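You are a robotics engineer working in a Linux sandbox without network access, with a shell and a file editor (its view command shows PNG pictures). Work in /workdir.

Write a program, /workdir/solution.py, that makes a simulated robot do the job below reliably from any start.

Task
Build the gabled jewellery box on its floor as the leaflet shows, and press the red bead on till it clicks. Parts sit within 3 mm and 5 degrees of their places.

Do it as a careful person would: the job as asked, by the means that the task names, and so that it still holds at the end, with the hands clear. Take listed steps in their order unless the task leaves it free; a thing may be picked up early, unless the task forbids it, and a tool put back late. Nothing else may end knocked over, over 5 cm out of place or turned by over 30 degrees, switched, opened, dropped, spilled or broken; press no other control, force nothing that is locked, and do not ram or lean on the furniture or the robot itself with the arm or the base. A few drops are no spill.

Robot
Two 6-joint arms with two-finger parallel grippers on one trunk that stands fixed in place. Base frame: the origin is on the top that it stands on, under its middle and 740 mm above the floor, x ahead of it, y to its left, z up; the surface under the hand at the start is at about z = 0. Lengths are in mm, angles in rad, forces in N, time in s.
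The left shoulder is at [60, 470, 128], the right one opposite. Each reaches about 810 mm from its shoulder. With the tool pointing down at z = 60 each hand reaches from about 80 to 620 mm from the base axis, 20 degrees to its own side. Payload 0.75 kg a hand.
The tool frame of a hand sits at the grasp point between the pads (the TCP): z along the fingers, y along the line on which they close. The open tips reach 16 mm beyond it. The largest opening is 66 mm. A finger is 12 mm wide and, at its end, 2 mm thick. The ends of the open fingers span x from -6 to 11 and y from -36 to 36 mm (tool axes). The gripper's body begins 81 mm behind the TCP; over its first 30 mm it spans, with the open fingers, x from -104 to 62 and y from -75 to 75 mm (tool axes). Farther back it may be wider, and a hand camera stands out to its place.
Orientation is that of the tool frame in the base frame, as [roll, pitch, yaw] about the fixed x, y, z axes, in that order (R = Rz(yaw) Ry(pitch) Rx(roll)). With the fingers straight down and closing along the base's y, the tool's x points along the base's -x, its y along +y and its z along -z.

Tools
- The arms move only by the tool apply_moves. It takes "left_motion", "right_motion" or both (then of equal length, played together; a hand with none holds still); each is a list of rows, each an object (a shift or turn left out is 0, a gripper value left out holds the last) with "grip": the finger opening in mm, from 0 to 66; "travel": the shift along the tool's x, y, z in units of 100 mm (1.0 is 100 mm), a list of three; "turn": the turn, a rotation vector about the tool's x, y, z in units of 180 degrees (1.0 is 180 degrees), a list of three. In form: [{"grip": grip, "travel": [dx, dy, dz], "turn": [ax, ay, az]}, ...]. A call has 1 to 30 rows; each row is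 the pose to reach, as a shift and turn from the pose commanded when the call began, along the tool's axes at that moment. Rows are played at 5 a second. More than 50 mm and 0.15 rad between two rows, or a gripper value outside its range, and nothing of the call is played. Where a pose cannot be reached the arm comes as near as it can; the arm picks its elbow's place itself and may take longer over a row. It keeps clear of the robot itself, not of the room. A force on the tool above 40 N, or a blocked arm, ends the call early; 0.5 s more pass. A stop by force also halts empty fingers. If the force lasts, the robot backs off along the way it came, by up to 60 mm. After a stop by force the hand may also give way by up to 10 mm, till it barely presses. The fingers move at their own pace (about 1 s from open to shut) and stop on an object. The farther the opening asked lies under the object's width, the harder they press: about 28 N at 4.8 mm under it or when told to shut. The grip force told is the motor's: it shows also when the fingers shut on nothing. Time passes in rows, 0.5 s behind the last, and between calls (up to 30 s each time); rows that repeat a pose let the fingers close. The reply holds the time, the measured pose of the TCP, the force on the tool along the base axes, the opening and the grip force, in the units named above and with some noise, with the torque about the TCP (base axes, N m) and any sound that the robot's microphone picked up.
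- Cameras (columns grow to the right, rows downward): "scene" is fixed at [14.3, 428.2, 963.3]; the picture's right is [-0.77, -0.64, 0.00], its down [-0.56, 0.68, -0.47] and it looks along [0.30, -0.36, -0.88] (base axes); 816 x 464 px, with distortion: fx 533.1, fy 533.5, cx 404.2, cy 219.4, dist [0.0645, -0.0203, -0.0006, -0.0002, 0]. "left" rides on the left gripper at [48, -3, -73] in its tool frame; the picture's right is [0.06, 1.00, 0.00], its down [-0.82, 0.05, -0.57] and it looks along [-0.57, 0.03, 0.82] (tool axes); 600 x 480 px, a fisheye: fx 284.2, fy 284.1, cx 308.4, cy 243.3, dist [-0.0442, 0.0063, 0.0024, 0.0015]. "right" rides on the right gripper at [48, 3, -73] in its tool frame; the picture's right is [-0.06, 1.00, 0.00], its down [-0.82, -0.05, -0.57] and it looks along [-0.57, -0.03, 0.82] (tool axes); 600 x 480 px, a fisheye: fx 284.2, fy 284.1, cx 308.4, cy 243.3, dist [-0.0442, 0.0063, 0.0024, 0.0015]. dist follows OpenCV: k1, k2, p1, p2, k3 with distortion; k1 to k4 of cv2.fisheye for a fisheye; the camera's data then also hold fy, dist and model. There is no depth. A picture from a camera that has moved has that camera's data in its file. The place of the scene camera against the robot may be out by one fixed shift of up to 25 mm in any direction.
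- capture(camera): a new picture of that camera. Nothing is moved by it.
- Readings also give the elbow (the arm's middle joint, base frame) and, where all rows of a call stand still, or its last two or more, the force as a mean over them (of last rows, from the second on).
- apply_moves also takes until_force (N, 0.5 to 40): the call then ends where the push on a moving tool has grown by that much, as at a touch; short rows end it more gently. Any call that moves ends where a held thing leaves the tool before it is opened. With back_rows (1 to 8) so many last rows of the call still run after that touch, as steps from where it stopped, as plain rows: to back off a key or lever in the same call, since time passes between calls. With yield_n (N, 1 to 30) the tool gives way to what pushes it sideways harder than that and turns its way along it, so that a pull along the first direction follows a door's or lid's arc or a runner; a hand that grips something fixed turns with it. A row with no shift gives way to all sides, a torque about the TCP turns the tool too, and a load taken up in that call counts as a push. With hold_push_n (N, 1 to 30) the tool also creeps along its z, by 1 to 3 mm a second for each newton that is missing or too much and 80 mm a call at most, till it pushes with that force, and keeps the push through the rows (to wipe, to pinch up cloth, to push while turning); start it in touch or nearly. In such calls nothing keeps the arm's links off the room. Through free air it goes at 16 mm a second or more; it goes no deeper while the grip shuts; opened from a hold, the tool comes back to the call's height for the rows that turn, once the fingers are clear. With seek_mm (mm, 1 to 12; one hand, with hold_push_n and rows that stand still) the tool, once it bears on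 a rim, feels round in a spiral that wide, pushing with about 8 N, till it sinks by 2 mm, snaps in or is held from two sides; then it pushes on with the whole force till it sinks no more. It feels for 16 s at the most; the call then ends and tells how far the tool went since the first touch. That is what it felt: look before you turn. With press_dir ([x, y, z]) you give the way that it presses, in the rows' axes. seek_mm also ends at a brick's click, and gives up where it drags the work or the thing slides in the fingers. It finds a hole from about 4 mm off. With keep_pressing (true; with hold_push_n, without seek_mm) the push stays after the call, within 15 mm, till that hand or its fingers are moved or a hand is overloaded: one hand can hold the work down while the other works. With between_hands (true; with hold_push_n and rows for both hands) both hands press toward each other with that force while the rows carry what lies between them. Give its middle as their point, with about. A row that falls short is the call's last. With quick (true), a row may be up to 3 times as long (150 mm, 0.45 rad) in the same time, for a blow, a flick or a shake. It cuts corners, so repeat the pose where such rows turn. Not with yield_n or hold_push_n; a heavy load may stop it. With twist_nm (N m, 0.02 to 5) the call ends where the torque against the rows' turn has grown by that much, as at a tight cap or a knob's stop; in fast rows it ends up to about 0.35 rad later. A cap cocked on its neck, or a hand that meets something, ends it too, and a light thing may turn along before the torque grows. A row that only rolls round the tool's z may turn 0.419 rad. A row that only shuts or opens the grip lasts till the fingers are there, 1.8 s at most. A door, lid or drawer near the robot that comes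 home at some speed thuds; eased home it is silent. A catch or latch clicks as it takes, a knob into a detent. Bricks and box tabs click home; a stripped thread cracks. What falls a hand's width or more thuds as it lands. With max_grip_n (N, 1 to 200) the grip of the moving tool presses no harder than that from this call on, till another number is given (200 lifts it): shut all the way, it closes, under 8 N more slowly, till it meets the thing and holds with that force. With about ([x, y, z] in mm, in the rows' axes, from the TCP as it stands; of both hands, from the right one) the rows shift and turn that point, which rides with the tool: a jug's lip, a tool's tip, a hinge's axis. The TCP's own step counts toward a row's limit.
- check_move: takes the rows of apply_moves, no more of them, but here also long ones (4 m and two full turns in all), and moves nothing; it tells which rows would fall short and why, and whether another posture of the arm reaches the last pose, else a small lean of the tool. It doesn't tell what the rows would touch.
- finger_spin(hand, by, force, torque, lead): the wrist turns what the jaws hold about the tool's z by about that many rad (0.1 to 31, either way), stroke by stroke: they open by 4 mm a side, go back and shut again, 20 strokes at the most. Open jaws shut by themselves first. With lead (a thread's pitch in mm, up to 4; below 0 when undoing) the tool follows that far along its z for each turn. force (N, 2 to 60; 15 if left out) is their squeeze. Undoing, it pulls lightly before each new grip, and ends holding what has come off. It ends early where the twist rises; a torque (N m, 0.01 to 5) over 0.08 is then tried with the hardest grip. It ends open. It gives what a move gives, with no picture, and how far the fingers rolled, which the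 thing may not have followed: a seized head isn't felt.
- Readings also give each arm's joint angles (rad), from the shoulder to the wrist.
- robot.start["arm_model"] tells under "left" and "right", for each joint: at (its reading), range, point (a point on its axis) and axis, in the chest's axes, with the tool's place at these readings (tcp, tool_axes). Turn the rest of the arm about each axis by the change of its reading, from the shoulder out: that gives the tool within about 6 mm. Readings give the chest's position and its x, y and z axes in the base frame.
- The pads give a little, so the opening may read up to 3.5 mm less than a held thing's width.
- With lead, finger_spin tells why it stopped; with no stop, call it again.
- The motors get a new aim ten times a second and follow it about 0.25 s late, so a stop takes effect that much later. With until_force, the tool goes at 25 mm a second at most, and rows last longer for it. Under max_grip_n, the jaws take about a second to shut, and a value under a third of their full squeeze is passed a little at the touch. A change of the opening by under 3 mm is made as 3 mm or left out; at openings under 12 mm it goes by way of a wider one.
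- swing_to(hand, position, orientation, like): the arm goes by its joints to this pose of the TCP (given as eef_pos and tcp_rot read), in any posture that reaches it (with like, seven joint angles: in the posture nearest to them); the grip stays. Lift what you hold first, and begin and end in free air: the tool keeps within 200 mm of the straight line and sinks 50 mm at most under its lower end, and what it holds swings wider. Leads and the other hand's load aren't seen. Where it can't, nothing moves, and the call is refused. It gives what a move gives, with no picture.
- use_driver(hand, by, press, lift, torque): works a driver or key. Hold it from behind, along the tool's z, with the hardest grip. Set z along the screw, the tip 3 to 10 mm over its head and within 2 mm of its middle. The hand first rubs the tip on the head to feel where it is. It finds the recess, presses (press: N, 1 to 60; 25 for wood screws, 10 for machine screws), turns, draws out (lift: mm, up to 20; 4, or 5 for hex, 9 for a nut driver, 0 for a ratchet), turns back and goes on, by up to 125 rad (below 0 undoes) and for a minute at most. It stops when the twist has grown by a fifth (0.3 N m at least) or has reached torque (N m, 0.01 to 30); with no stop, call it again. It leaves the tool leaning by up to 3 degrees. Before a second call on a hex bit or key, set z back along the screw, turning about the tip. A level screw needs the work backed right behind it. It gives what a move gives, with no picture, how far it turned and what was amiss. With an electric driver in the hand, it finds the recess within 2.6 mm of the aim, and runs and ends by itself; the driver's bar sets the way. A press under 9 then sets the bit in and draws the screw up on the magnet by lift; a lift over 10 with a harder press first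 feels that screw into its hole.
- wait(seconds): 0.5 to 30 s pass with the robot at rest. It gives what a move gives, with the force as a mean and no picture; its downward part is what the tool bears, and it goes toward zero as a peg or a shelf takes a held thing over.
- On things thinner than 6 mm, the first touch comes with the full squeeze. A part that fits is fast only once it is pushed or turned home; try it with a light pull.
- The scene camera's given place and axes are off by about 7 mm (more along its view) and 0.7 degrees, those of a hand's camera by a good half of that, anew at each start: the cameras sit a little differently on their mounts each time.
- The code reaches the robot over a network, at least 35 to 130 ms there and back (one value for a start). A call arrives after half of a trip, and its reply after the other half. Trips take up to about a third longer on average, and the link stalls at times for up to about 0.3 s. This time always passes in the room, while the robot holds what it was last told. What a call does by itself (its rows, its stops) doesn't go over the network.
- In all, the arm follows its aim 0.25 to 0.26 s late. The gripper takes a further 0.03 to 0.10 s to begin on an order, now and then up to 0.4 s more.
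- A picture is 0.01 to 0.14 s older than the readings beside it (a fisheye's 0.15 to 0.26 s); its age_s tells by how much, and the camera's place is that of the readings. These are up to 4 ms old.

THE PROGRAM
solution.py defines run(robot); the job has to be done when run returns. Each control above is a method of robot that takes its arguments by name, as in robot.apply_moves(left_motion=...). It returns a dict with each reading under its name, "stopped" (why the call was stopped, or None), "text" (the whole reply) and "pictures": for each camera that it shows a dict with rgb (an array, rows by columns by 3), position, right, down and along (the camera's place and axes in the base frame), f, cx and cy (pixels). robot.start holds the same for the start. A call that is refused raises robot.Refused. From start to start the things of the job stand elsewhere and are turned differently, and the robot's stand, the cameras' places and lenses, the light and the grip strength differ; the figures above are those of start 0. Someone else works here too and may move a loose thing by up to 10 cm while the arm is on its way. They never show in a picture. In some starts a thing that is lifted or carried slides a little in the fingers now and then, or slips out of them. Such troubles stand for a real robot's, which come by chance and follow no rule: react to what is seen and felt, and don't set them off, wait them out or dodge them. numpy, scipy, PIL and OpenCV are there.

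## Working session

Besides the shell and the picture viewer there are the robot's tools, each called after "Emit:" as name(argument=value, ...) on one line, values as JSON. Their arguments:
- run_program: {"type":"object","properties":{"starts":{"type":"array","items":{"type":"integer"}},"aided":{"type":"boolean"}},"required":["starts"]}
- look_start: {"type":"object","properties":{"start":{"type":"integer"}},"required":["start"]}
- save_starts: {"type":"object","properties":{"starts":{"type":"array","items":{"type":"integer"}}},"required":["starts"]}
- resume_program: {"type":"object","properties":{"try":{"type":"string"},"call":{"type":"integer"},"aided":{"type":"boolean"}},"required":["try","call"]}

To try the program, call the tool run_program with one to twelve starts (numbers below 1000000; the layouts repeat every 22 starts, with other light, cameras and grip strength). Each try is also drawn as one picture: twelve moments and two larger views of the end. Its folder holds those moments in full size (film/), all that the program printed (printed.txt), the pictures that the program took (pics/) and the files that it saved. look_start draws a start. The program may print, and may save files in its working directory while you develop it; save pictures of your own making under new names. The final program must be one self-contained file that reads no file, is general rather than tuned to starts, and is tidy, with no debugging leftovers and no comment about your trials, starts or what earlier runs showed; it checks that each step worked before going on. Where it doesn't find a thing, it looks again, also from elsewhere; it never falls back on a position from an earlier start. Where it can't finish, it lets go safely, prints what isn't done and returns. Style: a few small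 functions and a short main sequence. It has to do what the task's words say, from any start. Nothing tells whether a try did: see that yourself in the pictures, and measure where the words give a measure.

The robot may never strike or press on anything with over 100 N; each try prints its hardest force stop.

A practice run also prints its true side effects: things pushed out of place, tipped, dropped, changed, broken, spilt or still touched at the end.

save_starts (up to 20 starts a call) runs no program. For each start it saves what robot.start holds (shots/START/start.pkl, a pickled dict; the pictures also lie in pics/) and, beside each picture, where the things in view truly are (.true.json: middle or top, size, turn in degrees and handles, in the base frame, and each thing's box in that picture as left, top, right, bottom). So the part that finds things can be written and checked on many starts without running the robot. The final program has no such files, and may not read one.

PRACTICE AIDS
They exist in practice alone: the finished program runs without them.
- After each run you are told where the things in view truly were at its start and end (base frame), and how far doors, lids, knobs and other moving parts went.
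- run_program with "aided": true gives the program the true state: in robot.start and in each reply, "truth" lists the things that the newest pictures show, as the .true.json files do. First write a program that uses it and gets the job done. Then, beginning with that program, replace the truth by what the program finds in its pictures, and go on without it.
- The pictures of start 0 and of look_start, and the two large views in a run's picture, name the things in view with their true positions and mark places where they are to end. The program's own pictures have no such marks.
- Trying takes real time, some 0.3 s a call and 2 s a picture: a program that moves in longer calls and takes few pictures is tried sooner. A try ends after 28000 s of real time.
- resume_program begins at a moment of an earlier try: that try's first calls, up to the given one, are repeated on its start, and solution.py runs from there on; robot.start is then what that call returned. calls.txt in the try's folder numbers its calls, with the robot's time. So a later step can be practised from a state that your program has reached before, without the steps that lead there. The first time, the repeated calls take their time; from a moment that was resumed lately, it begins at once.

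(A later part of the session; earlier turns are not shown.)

View /workdir/my/a.png

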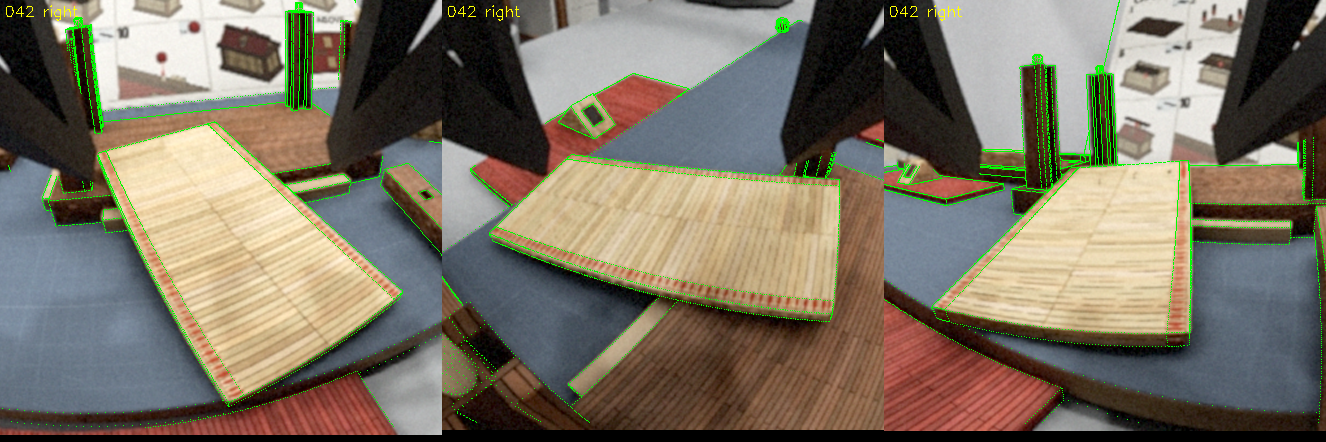

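```bash
cd /workdir && wc -l src/*.py && cat build.sh
```

```text
   207 src/10_geom.py
   213 src/20_kit.py
   470 src/30_vision.py
   241 src/40_arm.py
   465 src/50_plan.py
   539 src/60_work.py
    31 src/90_main.py
  2166 total
#!/bin/bash
cd /workdir
cat src/*.py > lib.py
cat lib.py "$@" > solution.py
python3 -c "import ast;ast.parse(open('solution.py').read())"
```

```bash
cd /workdir && cat src/50_plan.py
```

```text
# ---------------------------------------------------------------- keeping clear

SHELF, BACK_WALL = 610, 290
TRUNK = lathe(*[(50, z) for z in range(0, 700, 15)])
PEDESTAL = lathe(*[(110, z) for z in (0, 25)], *[(75, z) for z in range(40, 190, 15)], sides=32)


@functools.cache
def hand_points(gap):
    """Points on a hand, the denser the nearer to the fingertips."""
    points = np.vstack([part.points() for part in hand_parts(pose(), gap)])
    return np.vstack([thinned(points, 13), points[points[:, 2] > -25]])


def carried_points(gap, part, held):
    """Points on a hand and on the part that it holds, if any, in the tool's frame."""
    load = [apply(inv(held), thinned(part.shape.points, 8))] if part else []
    return np.vstack([hand_points(round(gap)), *load])


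class Room:
    """All that one arm has to keep clear of: the parts, the trunk, and the other arm in some postures."""

    def __init__(self, arm, parts, other=None, postures=()):
        robot = [apply(arm.root() @ inv(arm.shoulder), TRUNK)]
        for q in postures:
            robot += [other.forearm(q), apply(other.tool(q), hand_points(round(other.gap)))]
        self.arm, self.robot = arm, cKDTree(np.vstack(robot))
        self.own_base = cKDTree(apply(shifted(arm.root(), -128 * Z), PEDESTAL))
        self.things = cKDTree(np.vstack([part.points() for part in parts]), balanced_tree=False)

    def clearance(self, points, most=26):
        """Distance from points to the furniture and the things, or to a margin round the robot."""
        near = [tree.query(points, distance_upper_bound=most + margin)[0].min() - margin
                for tree, margin in ((self.things, 0), (self.robot, 25), (self.own_base, 10))]
        return min(*near, points[:, 2].min(), SHELF - points[:, 2].max(), BACK_WALL - points[:, 0].max(), most)

    def clearance_at(self, q, load):
        """The clearance of the forearm and of load, which are points that ride with the tool."""
        return min(self.clearance(apply(self.arm.tool(q), load)), self.clearance(self.arm.forearm(q)))

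    def passable(self, a, b, load, needed):
        """Whether the swing from a to b keeps the needed clearance."""
        way = travel_between(*self.arm.tool(np.array([np.linspace(a, b, 9)[:-1], np.linspace(a, b, 9)[1:]]))).sum()
        qs = np.linspace(a, b, int(way / 14) + 3)[1:]
        return all(self.clearance_at(q, load) > needed(q) for q in RANDOM.permutation(qs))

    def retreats(self, q):
        """Postures farther from the work than q."""
        T = self.arm.tool(q)
        axes = [Z, unit((self.arm.root() - T)[:3, 3] * [1, 1, 0])]
        ways = np.array([(40, 0), (50, 50), (100, 0), (110, 90), (200, 40), (220, 170)]) @ axes
        return np.vstack([self.arm.joints(shifted(T, ways)), q - np.outer((0.12, 0.3, 0.6), np.eye(6)[1])])

    def low_road(self, ends, load):
        """Free postures that bring the tool near the straight line between where it is in two postures."""
        shares, (a, b) = np.arange(0, 1, 0.2)[:, None], self.arm.tool(ends)[:, :3, 3]
        T = self.arm.tool(ends[0] + shares * (ends[1] - ends[0]))
        T[:, :3, 3] = a + shares * (b - a)
        qs = self.arm.joints(shifted(T[:, None], block((-45, 0, 45), (0,), (-30, 0, 30, 70)))).reshape(-1, 6)
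        return [q for q in qs if self.arm.strain(q) < np.inf and self.clearance_at(q, load) > 23]

    def hazards(self, stops):
        """Lengths of the swings between stops, which count more up high, near the board's edges and over the box."""
        qs = np.linspace(stops[:, None], stops[None], 7)
        places = self.arm.tool(qs)[..., :3, 3]
        x, y, z = np.moveaxis(places[1:] + places[:-1], -1, 0) / 2
        harm = z / 60 + np.maximum(abs(x + 30) - 60, 0) / 20 + 3 * ((abs(x) < 80) & (abs(y) < 120))
        return (norm(np.diff(places, axis=0), axis=-1) * harm).sum(0)

    def route(self, goal, load):
        """Postures to swing through in order to get to goal, or None. A part is carried where a fall would do least harm."""
        ends = np.array([self.arm.q, goal])
        tools, clear = self.arm.tool(ends), np.array([self.clearance_at(q, load) for q in ends])
        detours = ends.mean(0) + RANDOM.standard_normal((8, 6)) * 0.4 - 0.5 * np.eye(6)[1]
        stops = np.vstack([self.retreats(ends[0]), self.retreats(ends[1]), detours])
        stops = np.vstack([ends, stops[((LOWEST < stops) & (stops < HIGHEST)).all(1)]])
        if self.arm.load:
            stops = np.vstack([stops, *self.low_road(ends, load)])
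        costs = self.hazards(stops) / 150 if self.arm.load else 0
        for least, growth in ((25, 0.15), (12, 0.15), (8, 0.04)):
            def needed(q):
                return min(least, *(clear + growth * travel_between(tools, self.arm.tool(q)))) - 2
            route = clear[1] > 0 and shortest_way(stops, lambda a, b: self.passable(a, b, load, needed), costs)
            if route:
                return route
        return None


def travel_between(A, B):
    """About how far the farthest point of a hand goes between two tool poses."""
    distance, degrees = gap_between(A, B)
    return distance + 2 * degrees


def shortest_way(stops, passable, costs=0):
    """The shortest chain of passable steps from the first of the stops to the second, or None."""
    costs, proven = costs + np.abs(stops - stops[:, None]).max(2) + 0.5, set()
    while True:
        before, way = dijkstra(costs, indices=0, return_predecessors=True)[1], [1]
        while way[0] > 0:
            way.insert(0, before[way[0]])
        if way[0] < 0:
            return None
        for step in itertools.pairwise(way):
            if step not in proven and not passable(*stops[list(step)]):
                costs[step] = 0
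                break
            proven.add(step)
        else:
            return list(stops[way[1:]])


# ---------------------------------------------------------------- grasps

def pinches(xs, ys, zs, axes, width):
    return [(point, axis, width) for point in itertools.product(xs, ys, zs) for axis in axes]


PAD = np.array([2., 0., 9.])
LIFT, HOVER, SLACK, SCOOP = 45., 28., 12, 50
AROUND = [turn(Z, degrees) @ X for degrees in range(0, 180, 30)]
PINCHES = {'post': pinches([0], [0], [52, 64], [X, Y], 16),
           'long wall': pinches([0], [0], [15, 60], [X], 5), 'short wall': pinches([0], [0], [15, 60], [X], 5),
           'insert': pinches([0], [0], [42], [X], 7), 'frame': pinches([0], [0], [19], [X], 16),
           'gable': pinches([0], [0], [28], [X], 5), 'panel': pinches([3], [0], [16], [Y], 22),
           'beam': pinches([0], [0], [10.5], [X], 17) + pinches([0], [0], [20], AROUND, 5),
           'bead': pinches([0], [0], [12.5], AROUND, 16)}
SPARE_PINCHES = {
    'post': pinches([0], [0], [10, 24, 38], [X, Y], 16),
    'long wall': pinches([0], [-70, -40, 0, 40, 70], [5, 70], [X], 5) + pinches([0], [-70, 70], [37.5], [X], 5),
    'short wall': pinches([0], [-31, 0, 31], [5, 70], [X], 5) + pinches([0], [-31, 31], [37.5], [X], 5),
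    'insert': pinches([-35, 35], [0], [18], [X], 4) + pinches([0], [-68.5, 68.5], [18], [Y], 4)
    + pinches([-32, 32], [0], [13], [Z], 26) + pinches([0], [-50, 50], [42], [X], 7),
    'frame': pinches([0], [-89, 89], [4], [Z], 8) + pinches([0], [-40, 40], [19], [X], 16),
    'gable': pinches([0], [-20, 20], [20.5], [X], 5) + pinches([0], [-33, 33], [4.5], [X], 5)
    + pinches([0], [0], [-1.7], [X], 5) + pinches([-5.5, 0, 5.5], [0], [54], [Y], 5),
    'panel': pinches([-26, 26], [-83, -45, 45, 83], [2.5], [Z], 5) + pinches([0], [-83, 83], [2.5], [Z], 5),
    'beam': pinches([0], [-50, 50], [0, 5.3, 10.5], [X], 17) + pinches([-3, 3], [-35, 35], [5.3], [Z], 11),
    'bead': pinches([0], [0], [12.5], AROUND, 16) + pinches([-3.5], [0], [3.5, 10], [Y], 16)}


def records(grasps):
    """Each grasp has the tool's pose in the part's frame once it holds, and the pose and opening that it shuts from."""
    fields = [('held', float, (4, 4)), ('start', float, (4, 4)), ('width', float), ('opening', float), ('cost', float)]
    return np.array(grasps, fields).view(np.recarray)


def clears(kind, T, opening):
    return SHAPES[kind].depth(apply(T, hand_points(opening))).max() < -1


def pinch_poses(kind, point, axis, width, degrees):
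    """Poses of the tool, so many degrees apart, in which the pads pinch a point and the hand clears the part."""
    down = X if axis[2] else -Z
    axes = np.array([np.c_[np.cross(s * axis, down), s * axis, down] for s in SIGNS])
    poses = pose(axes[:, None] @ turn(Y, np.arange(-180, 180, degrees)), point).reshape(-1, 4, 4) @ pose(p=-PAD)
    return [T for T in poses if clears(kind, T, width + 3)]


@functools.cache
def usual_grasps(kind):
    """The grasps that are fit for putting a part in. Fingers that come from the side would hide the bead."""
    return records([(T, T, width, width + SLACK, 6 * (width < PINCHES[kind][0][2]))
                    for point, axis, width in PINCHES[kind] for T in pinch_poses(kind, point, axis, width, 5)
                    if kind != 'bead' or T[2, 2] < -0.85])


@functools.cache
def all_grasps(kind):
    return records(usual_grasps(kind).tolist() + [
        (T, T, width, width + SLACK, 2)
        for point, axis, width in SPARE_PINCHES[kind] for T in pinch_poses(kind, point, axis, width, 10)])


@functools.cache
def scoops(kind):
    """Grasps that begin askew, with one finger under a free edge, which it lifts as it shuts."""
    found = []
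    for grasp, s, degrees in itertools.product(all_grasps(kind), SIGNS, (0, 15, 28, 36)):
        edge = grasp.held @ pose(turn(X, -s * degrees), (0, s * (grasp.width / 2 + 2), 4))
        start = edge @ pose(p=(0, -s * SCOOP / 2, -4))
        if grasp.cost and kind != 'bead' and clears(kind, start, SCOOP):
            found.append((grasp.held, start, grasp.width, SCOOP, 2.5 + (degrees / 30) ** 2))
    return records(found)


@functools.cache
def touches(kind):
    """Poses in which both fingertips stand on a face of a thin plate."""
    opening, level = (40, 11) if kind == 'gable' else (55, 37.5)
    poses = [pose(turn(Y, 90 * s) @ pointing(azimuth, tilt), (-2.5 * s, 0, level)) @ pose(p=(-2, 0, -17 - 0.09 * abs(tilt)))
             for s in SIGNS for azimuth in range(0, 360, 180 if kind == 'gable' else 45) for tilt in range(-30, 46, 15)]
    return records([(T, T, 0, opening, 1 - abs(T[0, 2])) for T in poses])


def pokes():
    """Poses in which the shut fingertips stand on top of the bead."""
    poses = [pose(pointing(azimuth, tilt), (16.5 + tilt / 15) * Z) @ pose(p=(-2, 0, -16))
             for azimuth in range(0, 360, 15) for tilt in range(0, 31, 5)]
    return records([(T, T, 0, 0, 10 * (1 + T[2, 2])) for T in poses])


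def is_usual(kind, held):
    distance, degrees = gap_between(held @ pose(p=PAD), usual_grasps(kind).held @ pose(p=PAD))
    return ((distance < 12) & (degrees < 18)).any()


# ---------------------------------------------------------------- getting hold of a part

def awkwardness(T):
    """Grows as the hand's camera comes to lie above the fingers, where they hide what is under them."""
    return 2 * np.maximum(T[..., 2, 0], 0) + 0.5 * np.maximum(T[..., 2, 2] + 0.6, 0)


def way_out(T):
    """Straight up for fingers that stand side by side, else back along them."""
    return Z if abs(T[2, 1]) < 0.3 and T[2, 2] < 0 else -T[:3, 2]


def headroom(T, opening):
    points = apply(T, hand_points(opening))
    return (points[:, 2] - ground(points)).min()


def tightness(room, T, q, rise, opening):
    """Grows as the open hand comes near to something on its way in to T; inf if it is too near."""
    if headroom(T, opening) < 0.5:
        return np.inf
    hand = hand_points(opening)
    tips, rest = hand[hand[:, 2] > -5], hand[hand[:, 2] <= -5]
    near = min(room.clearance(apply(T, rest), 14), room.clearance(apply(T, tips), 10) + 4)
    if near > 4.5:
        before = np.vstack([apply(shifted(T, away * way_out(T)), hand) for away in (12, 30, rise)])
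        near = min(near, room.clearance(before, 14) + 2 * (way_out(T)[2] < 1), room.clearance(room.arm.forearm(q)) - 10)
    return (max(14 - near, 0) / 8) ** 2 if near > 4.5 else np.inf


class Holds:
    """The grasps that one arm could get on a part, with the rough cost of getting each, and a closer check."""

    def __init__(self, room, part, grasps, costs=0, check=lambda k: 0, meetings=None):
        self.room, self.arm, self.part, self.grasps, self.meetings = room, room.arm, part, grasps, meetings
        self.costs, self.check = grasps.cost + costs, functools.cache(check)


def holding(room):
    arm = room.arm
    return Holds(room, arm.load, records([(arm.grasp, arm.grasp, arm.opening - SLACK, arm.opening, 0)]))


def taking(room, part, grasps):
    starts = part.T @ grasps.start
    q, strain = room.arm.postures(starts, LIFT)
    return Holds(room, part, grasps, strain + 0.1 * awkwardness(starts),
                 lambda k: tightness(room, starts[k], q[k], LIFT, grasps.opening[k]))


def meeting_places(room, part, held, count):
    """Poses in the free air between the arms in which one of them can hold a part, and their costs."""
    places = pose(Rotation.random(1500, RANDOM).as_matrix(), RANDOM.uniform((-170, 20, 200), (-90, 120, 280), (1500, 3)))
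    places = places @ part.shape.centred
    q, costs = room.arm.postures(places @ held)
    costs = costs + awkwardness(places @ held) / 4 + gap_between(part.T, places)[1] / 300
    points = thinned(carried_points(0, part, held), 20)
    free = [k for k in np.argsort(costs)[:count] if costs[k] < np.inf and room.clearance_at(q[k], points) > 25]
    return places[free], costs[free]


def receiving(giving, rooms, grasps):
    """How the other arm could take a part out of the hand that a plan has given it to."""
    own, room = sorted(rooms, key=lambda room: room.arm is not giving.arm)
    part, (places, costs) = giving.part, meeting_places(own, giving.part, giving.grasp.held, 250)
    starts = places[:, None] @ grasps.held
    q, strain = room.arm.postures(starts)
    costs = costs[:, None] + strain + awkwardness(starts) / 4
    best = costs.argmin(0)
    giver, offered = cKDTree(apply(giving.grasp.held, hand_points(giving.grasp.width + SLACK))), cKDTree(part.shape.points)

    def check(k):
        hand = hand_points(grasps.opening[k])
        there, before = apply(grasps.held[k] @ pose(p=np.outer((0, -LIFT), Z)), hand)
        near = min(tree.query(points, distance_upper_bound=55)[0].min() - more
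                   for tree, points, more in ((giver, there, 0), (giver, before, 22), (offered, before, -10)))
        return (max(26 - near, 0) / 10) ** 2 if near > 12 and room.clearance_at(q[best[k], k], hand) > 20 else np.inf
    return Holds(room, part, grasps, costs.min(0), check, places[best])


# ---------------------------------------------------------------- plans

class Plan:
    """How one arm gets hold of a part, where it brings it, and what for: to seat, put down, drag, press or hold it."""

    def __init__(self, holds, k, goal, cost, purpose):
        self.arm, self.part, self.grasp = holds.arm, holds.part, holds.grasps[k]
        self.meeting = None if holds.meetings is None else holds.meetings[k]
        self.goal, self.cost, self.purpose = goal, cost, purpose


def plans_to_hold(options):
    """Plans that get hold of a part at all, each unlike those before it, and roughly the easiest first."""
    found = []
    for cost, i, k in sorted((cost, i, k) for i, holds in enumerate(options) for k, cost in enumerate(holds.costs) if cost < np.inf):
        holds, start = options[i], options[i].grasps.start[k]
        if any(arm is holds.arm and np.abs((start - T) * [25, 25, 25, 1]).max() < 8 for arm, T in found):
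            continue
        if holds.check(k) < np.inf:
            found.append((holds.arm, start))
            yield Plan(holds, k, None, cost + holds.check(k), 'hold')


def direct_plan(options, goals, rise=LIFT, purpose='seat'):
    """The easiest plan that brings a part to one of some goals in one grasp, or None."""
    best, least = None, np.inf
    for holds in options:
        ends = goals[:, None] @ holds.grasps.held
        q, strain = holds.arm.postures(ends, rise)
        costs = holds.costs + strain + awkwardness(ends) + gap_between(holds.part.T, goals)[1][:, None] / 600
        for g, k in zip(*np.unravel_index(np.argsort(costs, None)[:400], costs.shape)):
            if costs[g, k] + 0.1 < least and costs[g, k] + holds.check(k) + 0.1 < least:
                cost = costs[g, k] + holds.check(k) + tightness(holds.room, ends[g, k], q[g, k], rise, holds.grasps.opening[k])
                if cost < least:
                    best, least = Plan(holds, k, goals[g], cost, purpose), cost
    return best


def resting_places(part, room):
    """Poses in which a part would stand flat and free, on the board or on the table before it."""
    spots = np.mgrid[-230:101:25, -250:301:25].reshape(2, -1).T
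    places = np.array([at(x, y, 0, degrees) for x, y in spots for degrees in range(0, 360, 30)])
    levels = ground(apply(places, block(*zip(part.shape.low - 5, part.shape.high + 5))))
    places[:, 2, 3] = levels[:, 0] - part.shape.low[2]
    places = places[(np.ptp(levels, axis=1) == 0) & (levels[:, 0] <= BOARD_TOP)]
    near = room.things.query(apply(shifted(places, 12 * Z), thinned(part.shape.points, 14)), distance_upper_bound=11.5)
    return places[np.isinf(near[0]).all(1)]


def ease(arm, poses, held, costs):
    """For each of some poses of a part, the least cost at which an arm gets there with one of some grasps."""
    some = np.flatnonzero(np.isfinite(costs) & (held[:, :3, 2] @ poses[0, 2, :3] < 0.3))
    some = some[::len(some) // 30 + 1]
    tools = poses[:, None] @ held[some]
    return (arm.postures(tools, LIFT)[1] + 0.5 * awkwardness(tools) + costs[some]).min(1, initial=np.inf)


def plan_by_way_of_table(options, rooms, goals, rise, lean=np.eye(4)):
    """A plan that puts a part down where an arm can take it anew for its goal, or None."""
    part, found = options[0].part, []
    grasps, places = usual_grasps(part.kind), resting_places(part, rooms[0])
    ends = goals[:, None] @ grasps.held
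    costs = np.min([ease(holds.arm, places @ lean, holds.grasps.held, holds.costs) for holds in options], 0)
    costs += np.min([ease(room.arm, places, grasps.held, grasps.cost + (room.arm.postures(ends, rise)[1] + awkwardness(ends)).min(0))
                     for room in rooms], 0)
    for k in np.argsort(costs)[:60]:
        plan = costs[k] < np.inf and direct_plan(options, places[k][None] @ lean, purpose='put down')
        onward = plan and direct_plan([taking(room, new_part(part.kind, places[k]), grasps) for room in rooms], goals, rise)
        if onward:
            plan.cost += onward.cost
            found.append(plan)
        if len(found) > 3:
            break
    return min(found, key=lambda plan: plan.cost, default=None)


def plan_to_right(options, rooms, goals, rise):
    """A plan that sets an overturned bead down so that it tips onto its base, or else onto its side; or None."""
    leans = [pose(turn(Y, degrees), 9.5 * Z) @ SHAPES['bead'].centred for degrees in (22, 112)]
    return next(filter(None, (plan_by_way_of_table(options, rooms, goals, rise, lean) for lean in leans)), None)


def plan_by_way_of_hands(options, rooms, goals, rise):
    """A plan that gets hold of a part, if possible so that the other arm can take it over for its goal; or None."""
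    plans = sorted(itertools.islice(plans_to_hold(options), 30), key=lambda plan: plan.cost)
    for plan in plans[:10]:
        if plan.cost < plans[0].cost + 2.5 and direct_plan([receiving(plan, rooms, usual_grasps(plan.part.kind))], goals, rise):
            return plan
    return plans[RANDOM.integers(2) % len(plans)] if plans else None


def rescues(rooms, part):
    """All the ways of taking a part from where it lies."""
    return [taking(room, part, grasps) for room in rooms for grasps in (all_grasps(part.kind), scoops(part.kind)) if len(grasps)]


def plan_to_drag(rooms, part):
    """A plan that slides a lying plate on, along a free way, toward where it overhangs the board; or None."""
    centre, outline = part.middle(), thinned(part.shape.points, 5)
    level = Rotation.align_vectors([np.sign(part.T[2, 0]) * Z], [part.T[:3, 0]])[0].as_matrix() @ part.T[:3, :3]
    flat = pose(level) @ part.shape.centred
    heading = np.degrees(np.arctan2(level[1, 1], level[0, 1]))

    def placed(stop):
        return at(*100 * stop[:2], BOARD_TOP + 2.5, 100 * stop[2]) @ flat

    def crowding(stop):
        points = apply(placed(stop), outline) * [1, 1, 0] + (BOARD_TOP + 8) * Z
        return np.isfinite(rooms[0].things.query(points, distance_upper_bound=7.5)[0]).sum()

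    def passable(a, b):
        counts = [crowding(stop) for stop in np.linspace(a, b, int(10 * norm(b - a)) + 2)]
        return counts[-1] == 0 and (np.diff(counts) <= 2).all()

    start = np.r_[centre[:2], 0] / 100
    turns = (np.arange(0, 360, 45) - heading + 180) % 360 - 180
    ends = np.array([(0, y, degrees) for y in range(-300, 381, 20) for degrees in turns if abs(degrees) < 100]) / 100
    ends[:, 0] = [(BOARD_X[0] + max(-apply(placed(end), outline)[:, 0].min() - 22, 20)) / 100 for end in ends]
    detours = np.c_[RANDOM.uniform(-1.4, 1.1, 200), RANDOM.uniform(-3.8, 3.8, 200), RANDOM.choice(turns, 200) / 100]
    detours = detours[np.argsort(norm(detours - start, axis=1))]
    detours = [stop for stop in detours if crowding(stop) == 0][:16]
    if part.kind == 'gable':
        ends = np.vstack([ends, start + RANDOM.uniform(-1, 1, (40, 3)) * [0.4, 0.4, 0.9]])
    ends = [end for end in ends[np.argsort(norm(ends - start, axis=1))] if crowding(end) == 0 and norm(end - start) > 0.06]
    options = [taking(room, part, touches(part.kind)) for room in rooms]
    for end in ends[:20]:
        way = shortest_way(np.array([start, end, *detours]), passable)
        plan = way and direct_plan(options, placed(way[0])[None], purpose='drag')
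        if plan and any(plans_to_hold(rescues(rooms, new_part(part.kind, placed(end))))):
            return plan
    return None


def plans_from_rest(rooms, part, step):
    """Plans for a part that lies somewhere, from the plainest to the most roundabout; each may be None."""
    options, rise = [taking(room, part, usual_grasps(part.kind)) for room in rooms], step.depth + HOVER
    if part.kind == 'bead' and step.has_entered(part):
        yield direct_plan([taking(room, part, pokes()) for room in rooms], part.T[None], purpose='press')
    yield direct_plan(options, step.goals_for(part), rise)
    yield part.kind in STEADY and plan_by_way_of_table(options, rooms, step.goals, rise)
    yield part.kind == 'bead' and plan_to_right(rescues(rooms, part), rooms, step.goals, rise)
    yield plan_by_way_of_hands(rescues(rooms, part), rooms, step.goals, rise)
    yield part.kind in PLATES and plan_to_drag(rooms, part)


def plans_from_hand(rooms, part, step):
    """Plans for the part that the first room's arm holds, in the same order."""
    arm, options, rise = rooms[0].arm, [holding(rooms[0])], step.depth + HOVER
    kept = Plan(options[0], 0, step.nearest_goal(part.T), 0, 'seat')
    yield step.has_entered(part) and kept
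    yield is_usual(part.kind, arm.grasp) and arm.setbacks < 3 and direct_plan(options, step.goals, rise)
    yield part.kind in STEADY and plan_by_way_of_table(options, rooms, step.goals, rise)
    yield part.kind == 'bead' and plan_to_right(options, rooms, step.goals, rise)
    yield direct_plan([receiving(kept, rooms, usual_grasps(part.kind))], step.goals, rise)
    yield plan_by_way_of_hands([receiving(kept, rooms, all_grasps(part.kind))], rooms, step.goals, rise)
    yield part.kind in STEADY and direct_plan(options, step.goals, rise)


# ---------------------------------------------------------------- choosing viewpoints

def viewpoints(arm, room, target, points, parts, others):
    """Postures, best first, from which an arm's camera sees points near a target, across the views from others."""
    azimuth, tilt, away = (a.ravel() for a in np.meshgrid(range(-180, 180, 10), range(5, 85, 10), (80, 120, 170, 240)))
    T = pose(pointing(azimuth, tilt), target) @ pose(p=-away[:, None] * Z)
    q, strain = arm.postures(T)
    eyes = (T @ arm.mount)[:, :3, 3]
    sight = unit(target - eyes)
    costs = 0.3 * strain + norm(target - eyes, axis=1) / 130 + 2 * (sight[:, 2] + 0.5) ** 2
    costs += sum(1.5 * (sight @ unit(target - eye)) ** 2 for eye in others)
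    found = []
    for k in np.argsort(costs)[:np.isfinite(costs).sum()]:
        if len(found) < 25 and room.clearance_at(q[k], hand_points(66)) > 25:
            hidden = trace(parts, eyes[k], unit(points - eyes[k]))[0] < norm(points - eyes[k], axis=1) - 2
            found.append((costs[k] + 3 * hidden.mean(), k))
    return [q[k] for _, k in sorted(found)]
```

```bash
cd /workdir && cat src/60_work.py | head -300
```

```text
# ---------------------------------------------------------------- the workshop

PARK = ((250, 480, 270), 0, 0)
SURVEY = [((280, 260, 270), -60, -15), ((280, 300, 200), 40, 0), ((310, 130, 200), -90, 15), ((230, 60, 210), -10, 25),
          ((370, 340, 190), -150, 5), ((370, 100, 190), -75, 45), ((210, 280, 190), 15, 35)]
COUNTS = {'frame': 1, 'insert': 1, 'panel': 2, 'long wall': 2, 'short wall': 2, 'gable': 2, 'beam': 1, 'post': 4, 'bead': 1}
HELD_STILL = (1, 0.7, 1, 0.01, 0.02, 0.01)
HELD = (2, 0.7, 2, 0.02, 0.08, 0.02)
LOOSELY_HELD = (4, 1, 4, 0.03, 0.15, 0.03)
IN_SIGHT = (3, 3, 0.7, 0.03, 0.03, 0.04)
AT_REST = (4, 4, 1.5, 0.03, 0.03, 0.08)
TRIALS = (0, 0, 0.7, -0.7, 0, 1.3, -1.3, 0.7, -0.7, 0, 2, -2)
SURE, EMPTY = 0.4, 1.5


class Lost(Trouble):
    """A part is not where it was thought to be."""

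    def __init__(self, part, what='is not where it was'):
        super().__init__(f'the {part.kind} {what}')
        self.part = part


class Workshop:
    """The two arms and what is known of the parts."""

    def __init__(self, robot):
        self.arms = [Arm(robot, 'left'), Arm(robot, 'right')]
        self.parts = standing_parts()
        self.fixed, self.unsure = self.parts[:2], set()

    def holder(self):
        return next((arm for arm in self.arms if arm.load), None)

    def other(self, arm):
        return self.arms[arm is self.arms[0]]

    def without(self, part):
        return [each for each in self.parts if each is not part]

    # ------------------------------------------------------------ getting about

    def posture(self, arm, place, azimuth, tilt):
        """Joint angles for a pose that is given for the left arm in the robot's base frame."""
        T = pose(pointing(azimuth * arm.sign, tilt), np.multiply(place, (1, arm.sign, 1)))
        return solve_chain(inv(arm.shoulder) @ T)

    def room(self, arm):
        return Room(arm, self.without(arm.load), self.other(arm), [self.other(arm).q])

    def bulk(self, arm):
        return carried_points(arm.gap, arm.load, arm.grasp)

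    def route(self, arm, q):
        return self.room(arm).route(q, self.bulk(arm))

    def travel(self, arm, q):
        route = self.route(arm, q)
        if route is None:
            raise Trouble(f'no clear way for the {arm.side} arm')
        for q in route:
            arm.swing(q)
        if arm.load:
            arm.load.T = arm.tool() @ inv(arm.grasp)

    def park(self, arm):
        q = self.posture(arm, *PARK)
        if np.abs(q - arm.q).max() > 0.1:
            self.travel(arm, q)

    # ------------------------------------------------------------ looking

    def look(self, *arms):
        reply = arms[0].rest()
        for arm in self.arms:
            arm.read(reply)
            if arm.load:
                arm.load.T = arm.tool() @ inv(arm.grasp)
        return [arm.look(self.other(arm)) for arm in arms]

    def sight_kit(self, arm):
        """Lets an arm learn from one picture of the kit; gives the view if it has."""
        view, = self.look(arm)
        view.spread = np.repeat((60, 0.1) if len(arm.sightings) < 4 else (5, 0.02), 3)
        locate_camera(view, self.parts, 40 if len(arm.sightings) < 2 else 4)
        if view.match < SURE:
            return []
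        arm.learn(view)
        view.expected, view.spread = view.T, np.repeat((0.3, 0.001), 3)
        return [view]

    def calibrate(self):
        """Lets each arm look at the kit from all sides, and learn from it where its hand truly is."""
        views = []
        for arm in self.arms[::-1]:
            arm.swing(self.posture(arm, *PARK))
        for arm in self.arms:
            for k, (place, azimuth, tilt) in enumerate(SURVEY * 2):
                if len(arm.sightings) < len(SURVEY):
                    with contextlib.suppress(Trouble):
                        arm.swing(self.posture(arm, place + 25 * Z * (k // len(SURVEY)), azimuth, tilt))
                        views += self.sight_kit(arm)
            arm.swing(self.posture(arm, *PARK))
            if len(arm.sightings) < 4:
                raise Trouble(f'the {arm.side} camera does not find the kit')
        self.parts[1].T = leaflet_pose(Evidence(views, self.without(self.parts[1])))
        return views

    def survey(self):
        """Views of the whole table from both hands, from somewhat other places each time."""
        views = []
        for arm in self.arms:
            self.park(self.other(arm))
            arm.grip(66)
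            for place, azimuth, tilt in SURVEY:
                q = self.posture(arm, place + RANDOM.uniform(-25, 25, 3) + 30 * Z, azimuth + RANDOM.uniform(-15, 15), tilt)
                if arm.strain(q) < np.inf and self.room(arm).clearance_at(q, hand_points(66)) > 25 and self.route(arm, q):
                    self.travel(arm, q)
                    views += self.look(arm)
            self.park(arm)
        fit(views, self.parts, reaches=(5, 3), trusted=self.fixed)
        return views

    def missing(self):
        return [kind for kind, count in COUNTS.items() for _ in range(count - sum(p.kind == kind for p in self.parts))]

    def revise(self, part, views):
        """Follows a loose part that has shifted a little, and forgets a part that the views do not show."""
        others, trial = self.without(part), new_part(part.kind, part.T)
        views = best_views(views, part, others, 3)
        quality, = fit(views, others + [trial], {trial: (own_frame(part), AT_REST)}, (8, 5, 3))
        if part in self.fixed:
            if quality < 0.5 * SURE and Evidence(views, others).gain(part) < -300:
                self.fixed.remove(part)
                self.parts.remove(part)
        elif quality < 0.6 * SURE:
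            self.parts.remove(part)
        elif quality > SURE and max(gap_between(part.T, trial.T)) > 3:
            part.T = trial.T

    def find_missing(self, views):
        """Checks the known parts against the views, and searches for all that are missing."""
        for part in self.parts[2:]:
            self.revise(part, views)
        evidence = Evidence(views, self.parts)
        for kind in self.missing():
            part, quality = search(kind, evidence, TABLE)
            if quality > 0.6 * SURE:
                self.parts.append(part)
                self.unsure.add(part)
                evidence.add(part)

    def face(self, arm, room, target, points, parts, others):
        """Brings an arm's camera to a good viewpoint."""
        for q in viewpoints(arm, room, target, points, parts, others):
            if self.route(arm, q):
                return self.travel(arm, q)
        raise Trouble('no place to look from')

    def views_of(self, part):
        """Close views of a part from three sides."""
        arm, views = min(self.arms, key=lambda arm: norm(arm.root()[:3, 3] - part.middle())), []
        self.park(self.other(arm))
        arm.grip(66)
        for _ in range(3):
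            self.face(arm, self.room(arm), part.middle(), thinned(part.points(), 10), self.parts, [v.T[:3, 3] for v in views])
            views += self.look(arm)
        fit(views, self.parts, reaches=(5, 3), trusted=self.fixed)
        return views

    def inspect(self, part):
        """Finds a loose part anew from near by."""
        evidence = Evidence(self.views_of(part), self.without(part))
        found, quality = search(part.kind, evidence, NEARBY + part.middle())
        if quality < 0.8 * SURE:
            raise Lost(part)
        if norm(found.middle() - part.middle()) < 12:
            self.unsure.discard(part)
        part.T = bead_as_it_lies(evidence.views, found.middle()).T if part.kind == 'bead' else found.T
        if part.kind == 'post':
            part.T = as_grooved(evidence.views, part, self.without(part))

    def locate(self, part, views, frame, spread, props={}):
        """Fits a part that lies near where it was thought to be, with its props; searches wider if that fails.

        The bead shows few of its edges, for glare, shadow and fingers, so less is asked of a near fit to it.
        """
        credit = 0.5 * SURE if part.kind == 'bead' else 0
        expected, fits = part.T, [(0.6 * SURE, {each: each.T for each in [part, *props]})]
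        for wide, bonus in ((False, credit), (True, -0.4 * SURE)):
            if wide:
                part.T = Evidence(views, self.without(part)).climb(part.shape, frame, expected, 3 * np.array(spread))
            free = {part: (part.T @ inv(expected) @ frame, spread)}
            for each, (seat, play) in props.items():
                each.T, free[each] = seat, (seat, play)
            quality = fit(views, self.parts, free, (12, 8, 5, 3)[wide:], self.fixed)[0]
            fits.append((quality + bonus, {each: each.T for each in free}))
            if quality + bonus > SURE:
                break
        quality, poses = max(fits, key=lambda tried: tried[0])
        for each, T in poses.items():
            each.T = T
        if poses is fits[0][1]:
            raise Lost(part)
        return quality

    def measure(self, arm, step=None, spread=HELD):
        """Finds, with both cameras, how the part lies in the fingers and where the step's supports stand."""
        views = self.look(arm, self.other(arm))
        self.locate(arm.load, views, arm.tool() @ pose(p=PAD), spread, step.props() if step else {})
        arm.grasp = inv(arm.load.T) @ arm.tool()
        return views

    def watch(self, arm, part, T, lowest, supports):
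        """Brings the other arm's camera to where it sees the part go in at pose T."""
        watcher, there = self.other(arm), new_part(part.kind, T)
        hands = hand_parts(T @ arm.grasp, arm.gap)
        points = np.vstack([thinned(each.points(), 12) for each in [there, *supports]])
        target = there.middle() - 0.25 * np.ptp(there.points()[:, 2]) * Z
        room = Room(watcher, self.parts, arm, arm.joints(between(arm.tool(), lowest @ arm.grasp, [0, 0.5, 1])))
        eye = (T @ arm.grasp @ arm.mount)[:3, 3]
        self.face(watcher, room, target, points, self.without(part) + [there] + hands, [eye])

    def examine(self, arm, step):
        """Finds anew how a part lies in the fingers, with the other hand's camera brought near."""
        part, watcher = arm.load, self.other(arm)
        self.park(watcher)
        watcher.grip(66)
        if not step.is_over(part, 4, 0):
            places = meeting_places(self.room(arm), part, arm.grasp, 40)[0]
            self.travel(arm, arm.joints(places[0] @ arm.grasp))
        self.face(watcher, self.room(watcher), part.middle(), thinned(part.points(), 10), self.parts + arm.hand(), [arm.camera()[:3, 3]])
        views, others = self.measure(arm, spread=LOOSELY_HELD), self.without(part)
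        part.T = as_grooved(views, part, others) if part.kind == 'post' else likeliest_twin(part, Evidence(views, others).gain).T
        arm.grasp = inv(part.T) @ arm.tool()
        self.unsure.discard(part)

    # ------------------------------------------------------------ handling

    def reach_for(self, plan):
        """Brings the open fingers to a part, after a look whether that still lies where it did; gives the way back."""
        arm, part, grasp = plan.arm, plan.part, plan.grasp
        planned = part.T
        way = -(planned @ grasp.start)[:3, 2] if self.holder() else way_out(planned @ grasp.start)
        arm.grip(grasp.opening)
        self.travel(arm, arm.joints(shifted(planned @ grasp.start, LIFT * way)))
        view, = self.look(arm)
        self.locate(part, [view], sight_frame(view, part), IN_SIGHT)
        if np.greater(gap_between(planned, part.T), 8).any():
            raise Lost(part, 'has moved')
        T = part.T @ grasp.start
        arm.slide(shifted(T, 14 * way))
        arm.slide(T, -3 * Z * (plan.purpose == 'drag' or headroom(T, grasp.opening) < 2))
        if gap_between(arm.tool(), T)[0] > 6:
            arm.back_off(LIFT * way)
            raise Lost(part)
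        return way

    def take(self, plan, step):
        """Takes a part from where it lies, or out of the other hand."""
        arm, part, grasp, giver = plan.arm, plan.part, plan.grasp, self.holder()
        self.park(arm if giver else self.other(arm))
        if giver:
            self.travel(giver, giver.joints(plan.meeting @ giver.grasp))
        way, askew = self.reach_for(plan), grasp.opening == SCOOP
        arm.grip(0)
        if not max(grasp.width - 4.5, EMPTY) < arm.gap < grasp.width + 2 + 12 * askew:
            arm.grip(grasp.opening)
            arm.back_off(LIFT * way)
            raise Lost(part)
        x = untwist(inv(part.T @ grasp.start @ pose(p=PAD)) @ arm.tool() @ pose(p=PAD)) * [1, 0, 1, 0, 1, 0]
        arm.load, arm.grasp = part, grasp.held @ pose(p=PAD) @ twist(x) @ pose(p=-PAD)
        arm.opening, arm.setbacks = grasp.width + SLACK, 0
        if giver:
            giver.load = None
            giver.grip(giver.opening)
            giver.back_off(-LIFT * giver.tool()[:3, 2])
        elif not step.has_entered(part):
            arm.back_off((LIFT + 30 * askew) * Z)

    def drag(self, plan):
        """Slides a lying plate under two fingertips."""
        arm, part = plan.arm, plan.part
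        self.park(self.other(arm))
        self.reach_for(plan)
        self.unsure.add(part)
        start, part.T = part.T, plan.goal
        arm.slide(plan.goal @ plan.grasp.held, 3 * unit((plan.goal @ plan.grasp.held - start @ plan.grasp.held)[:3, 3]) - 4 * Z)
        arm.slide(arm.tool())
        arm.back_off(LIFT * Z)

    def release(self, arm):
        part, arm.load = arm.load, None
        part.T = arm.tool() @ inv(arm.grasp)
        self.unsure.add(part)
        arm.grip(arm.opening)
        arm.back_off(LIFT * way_out(arm.tool()))
```

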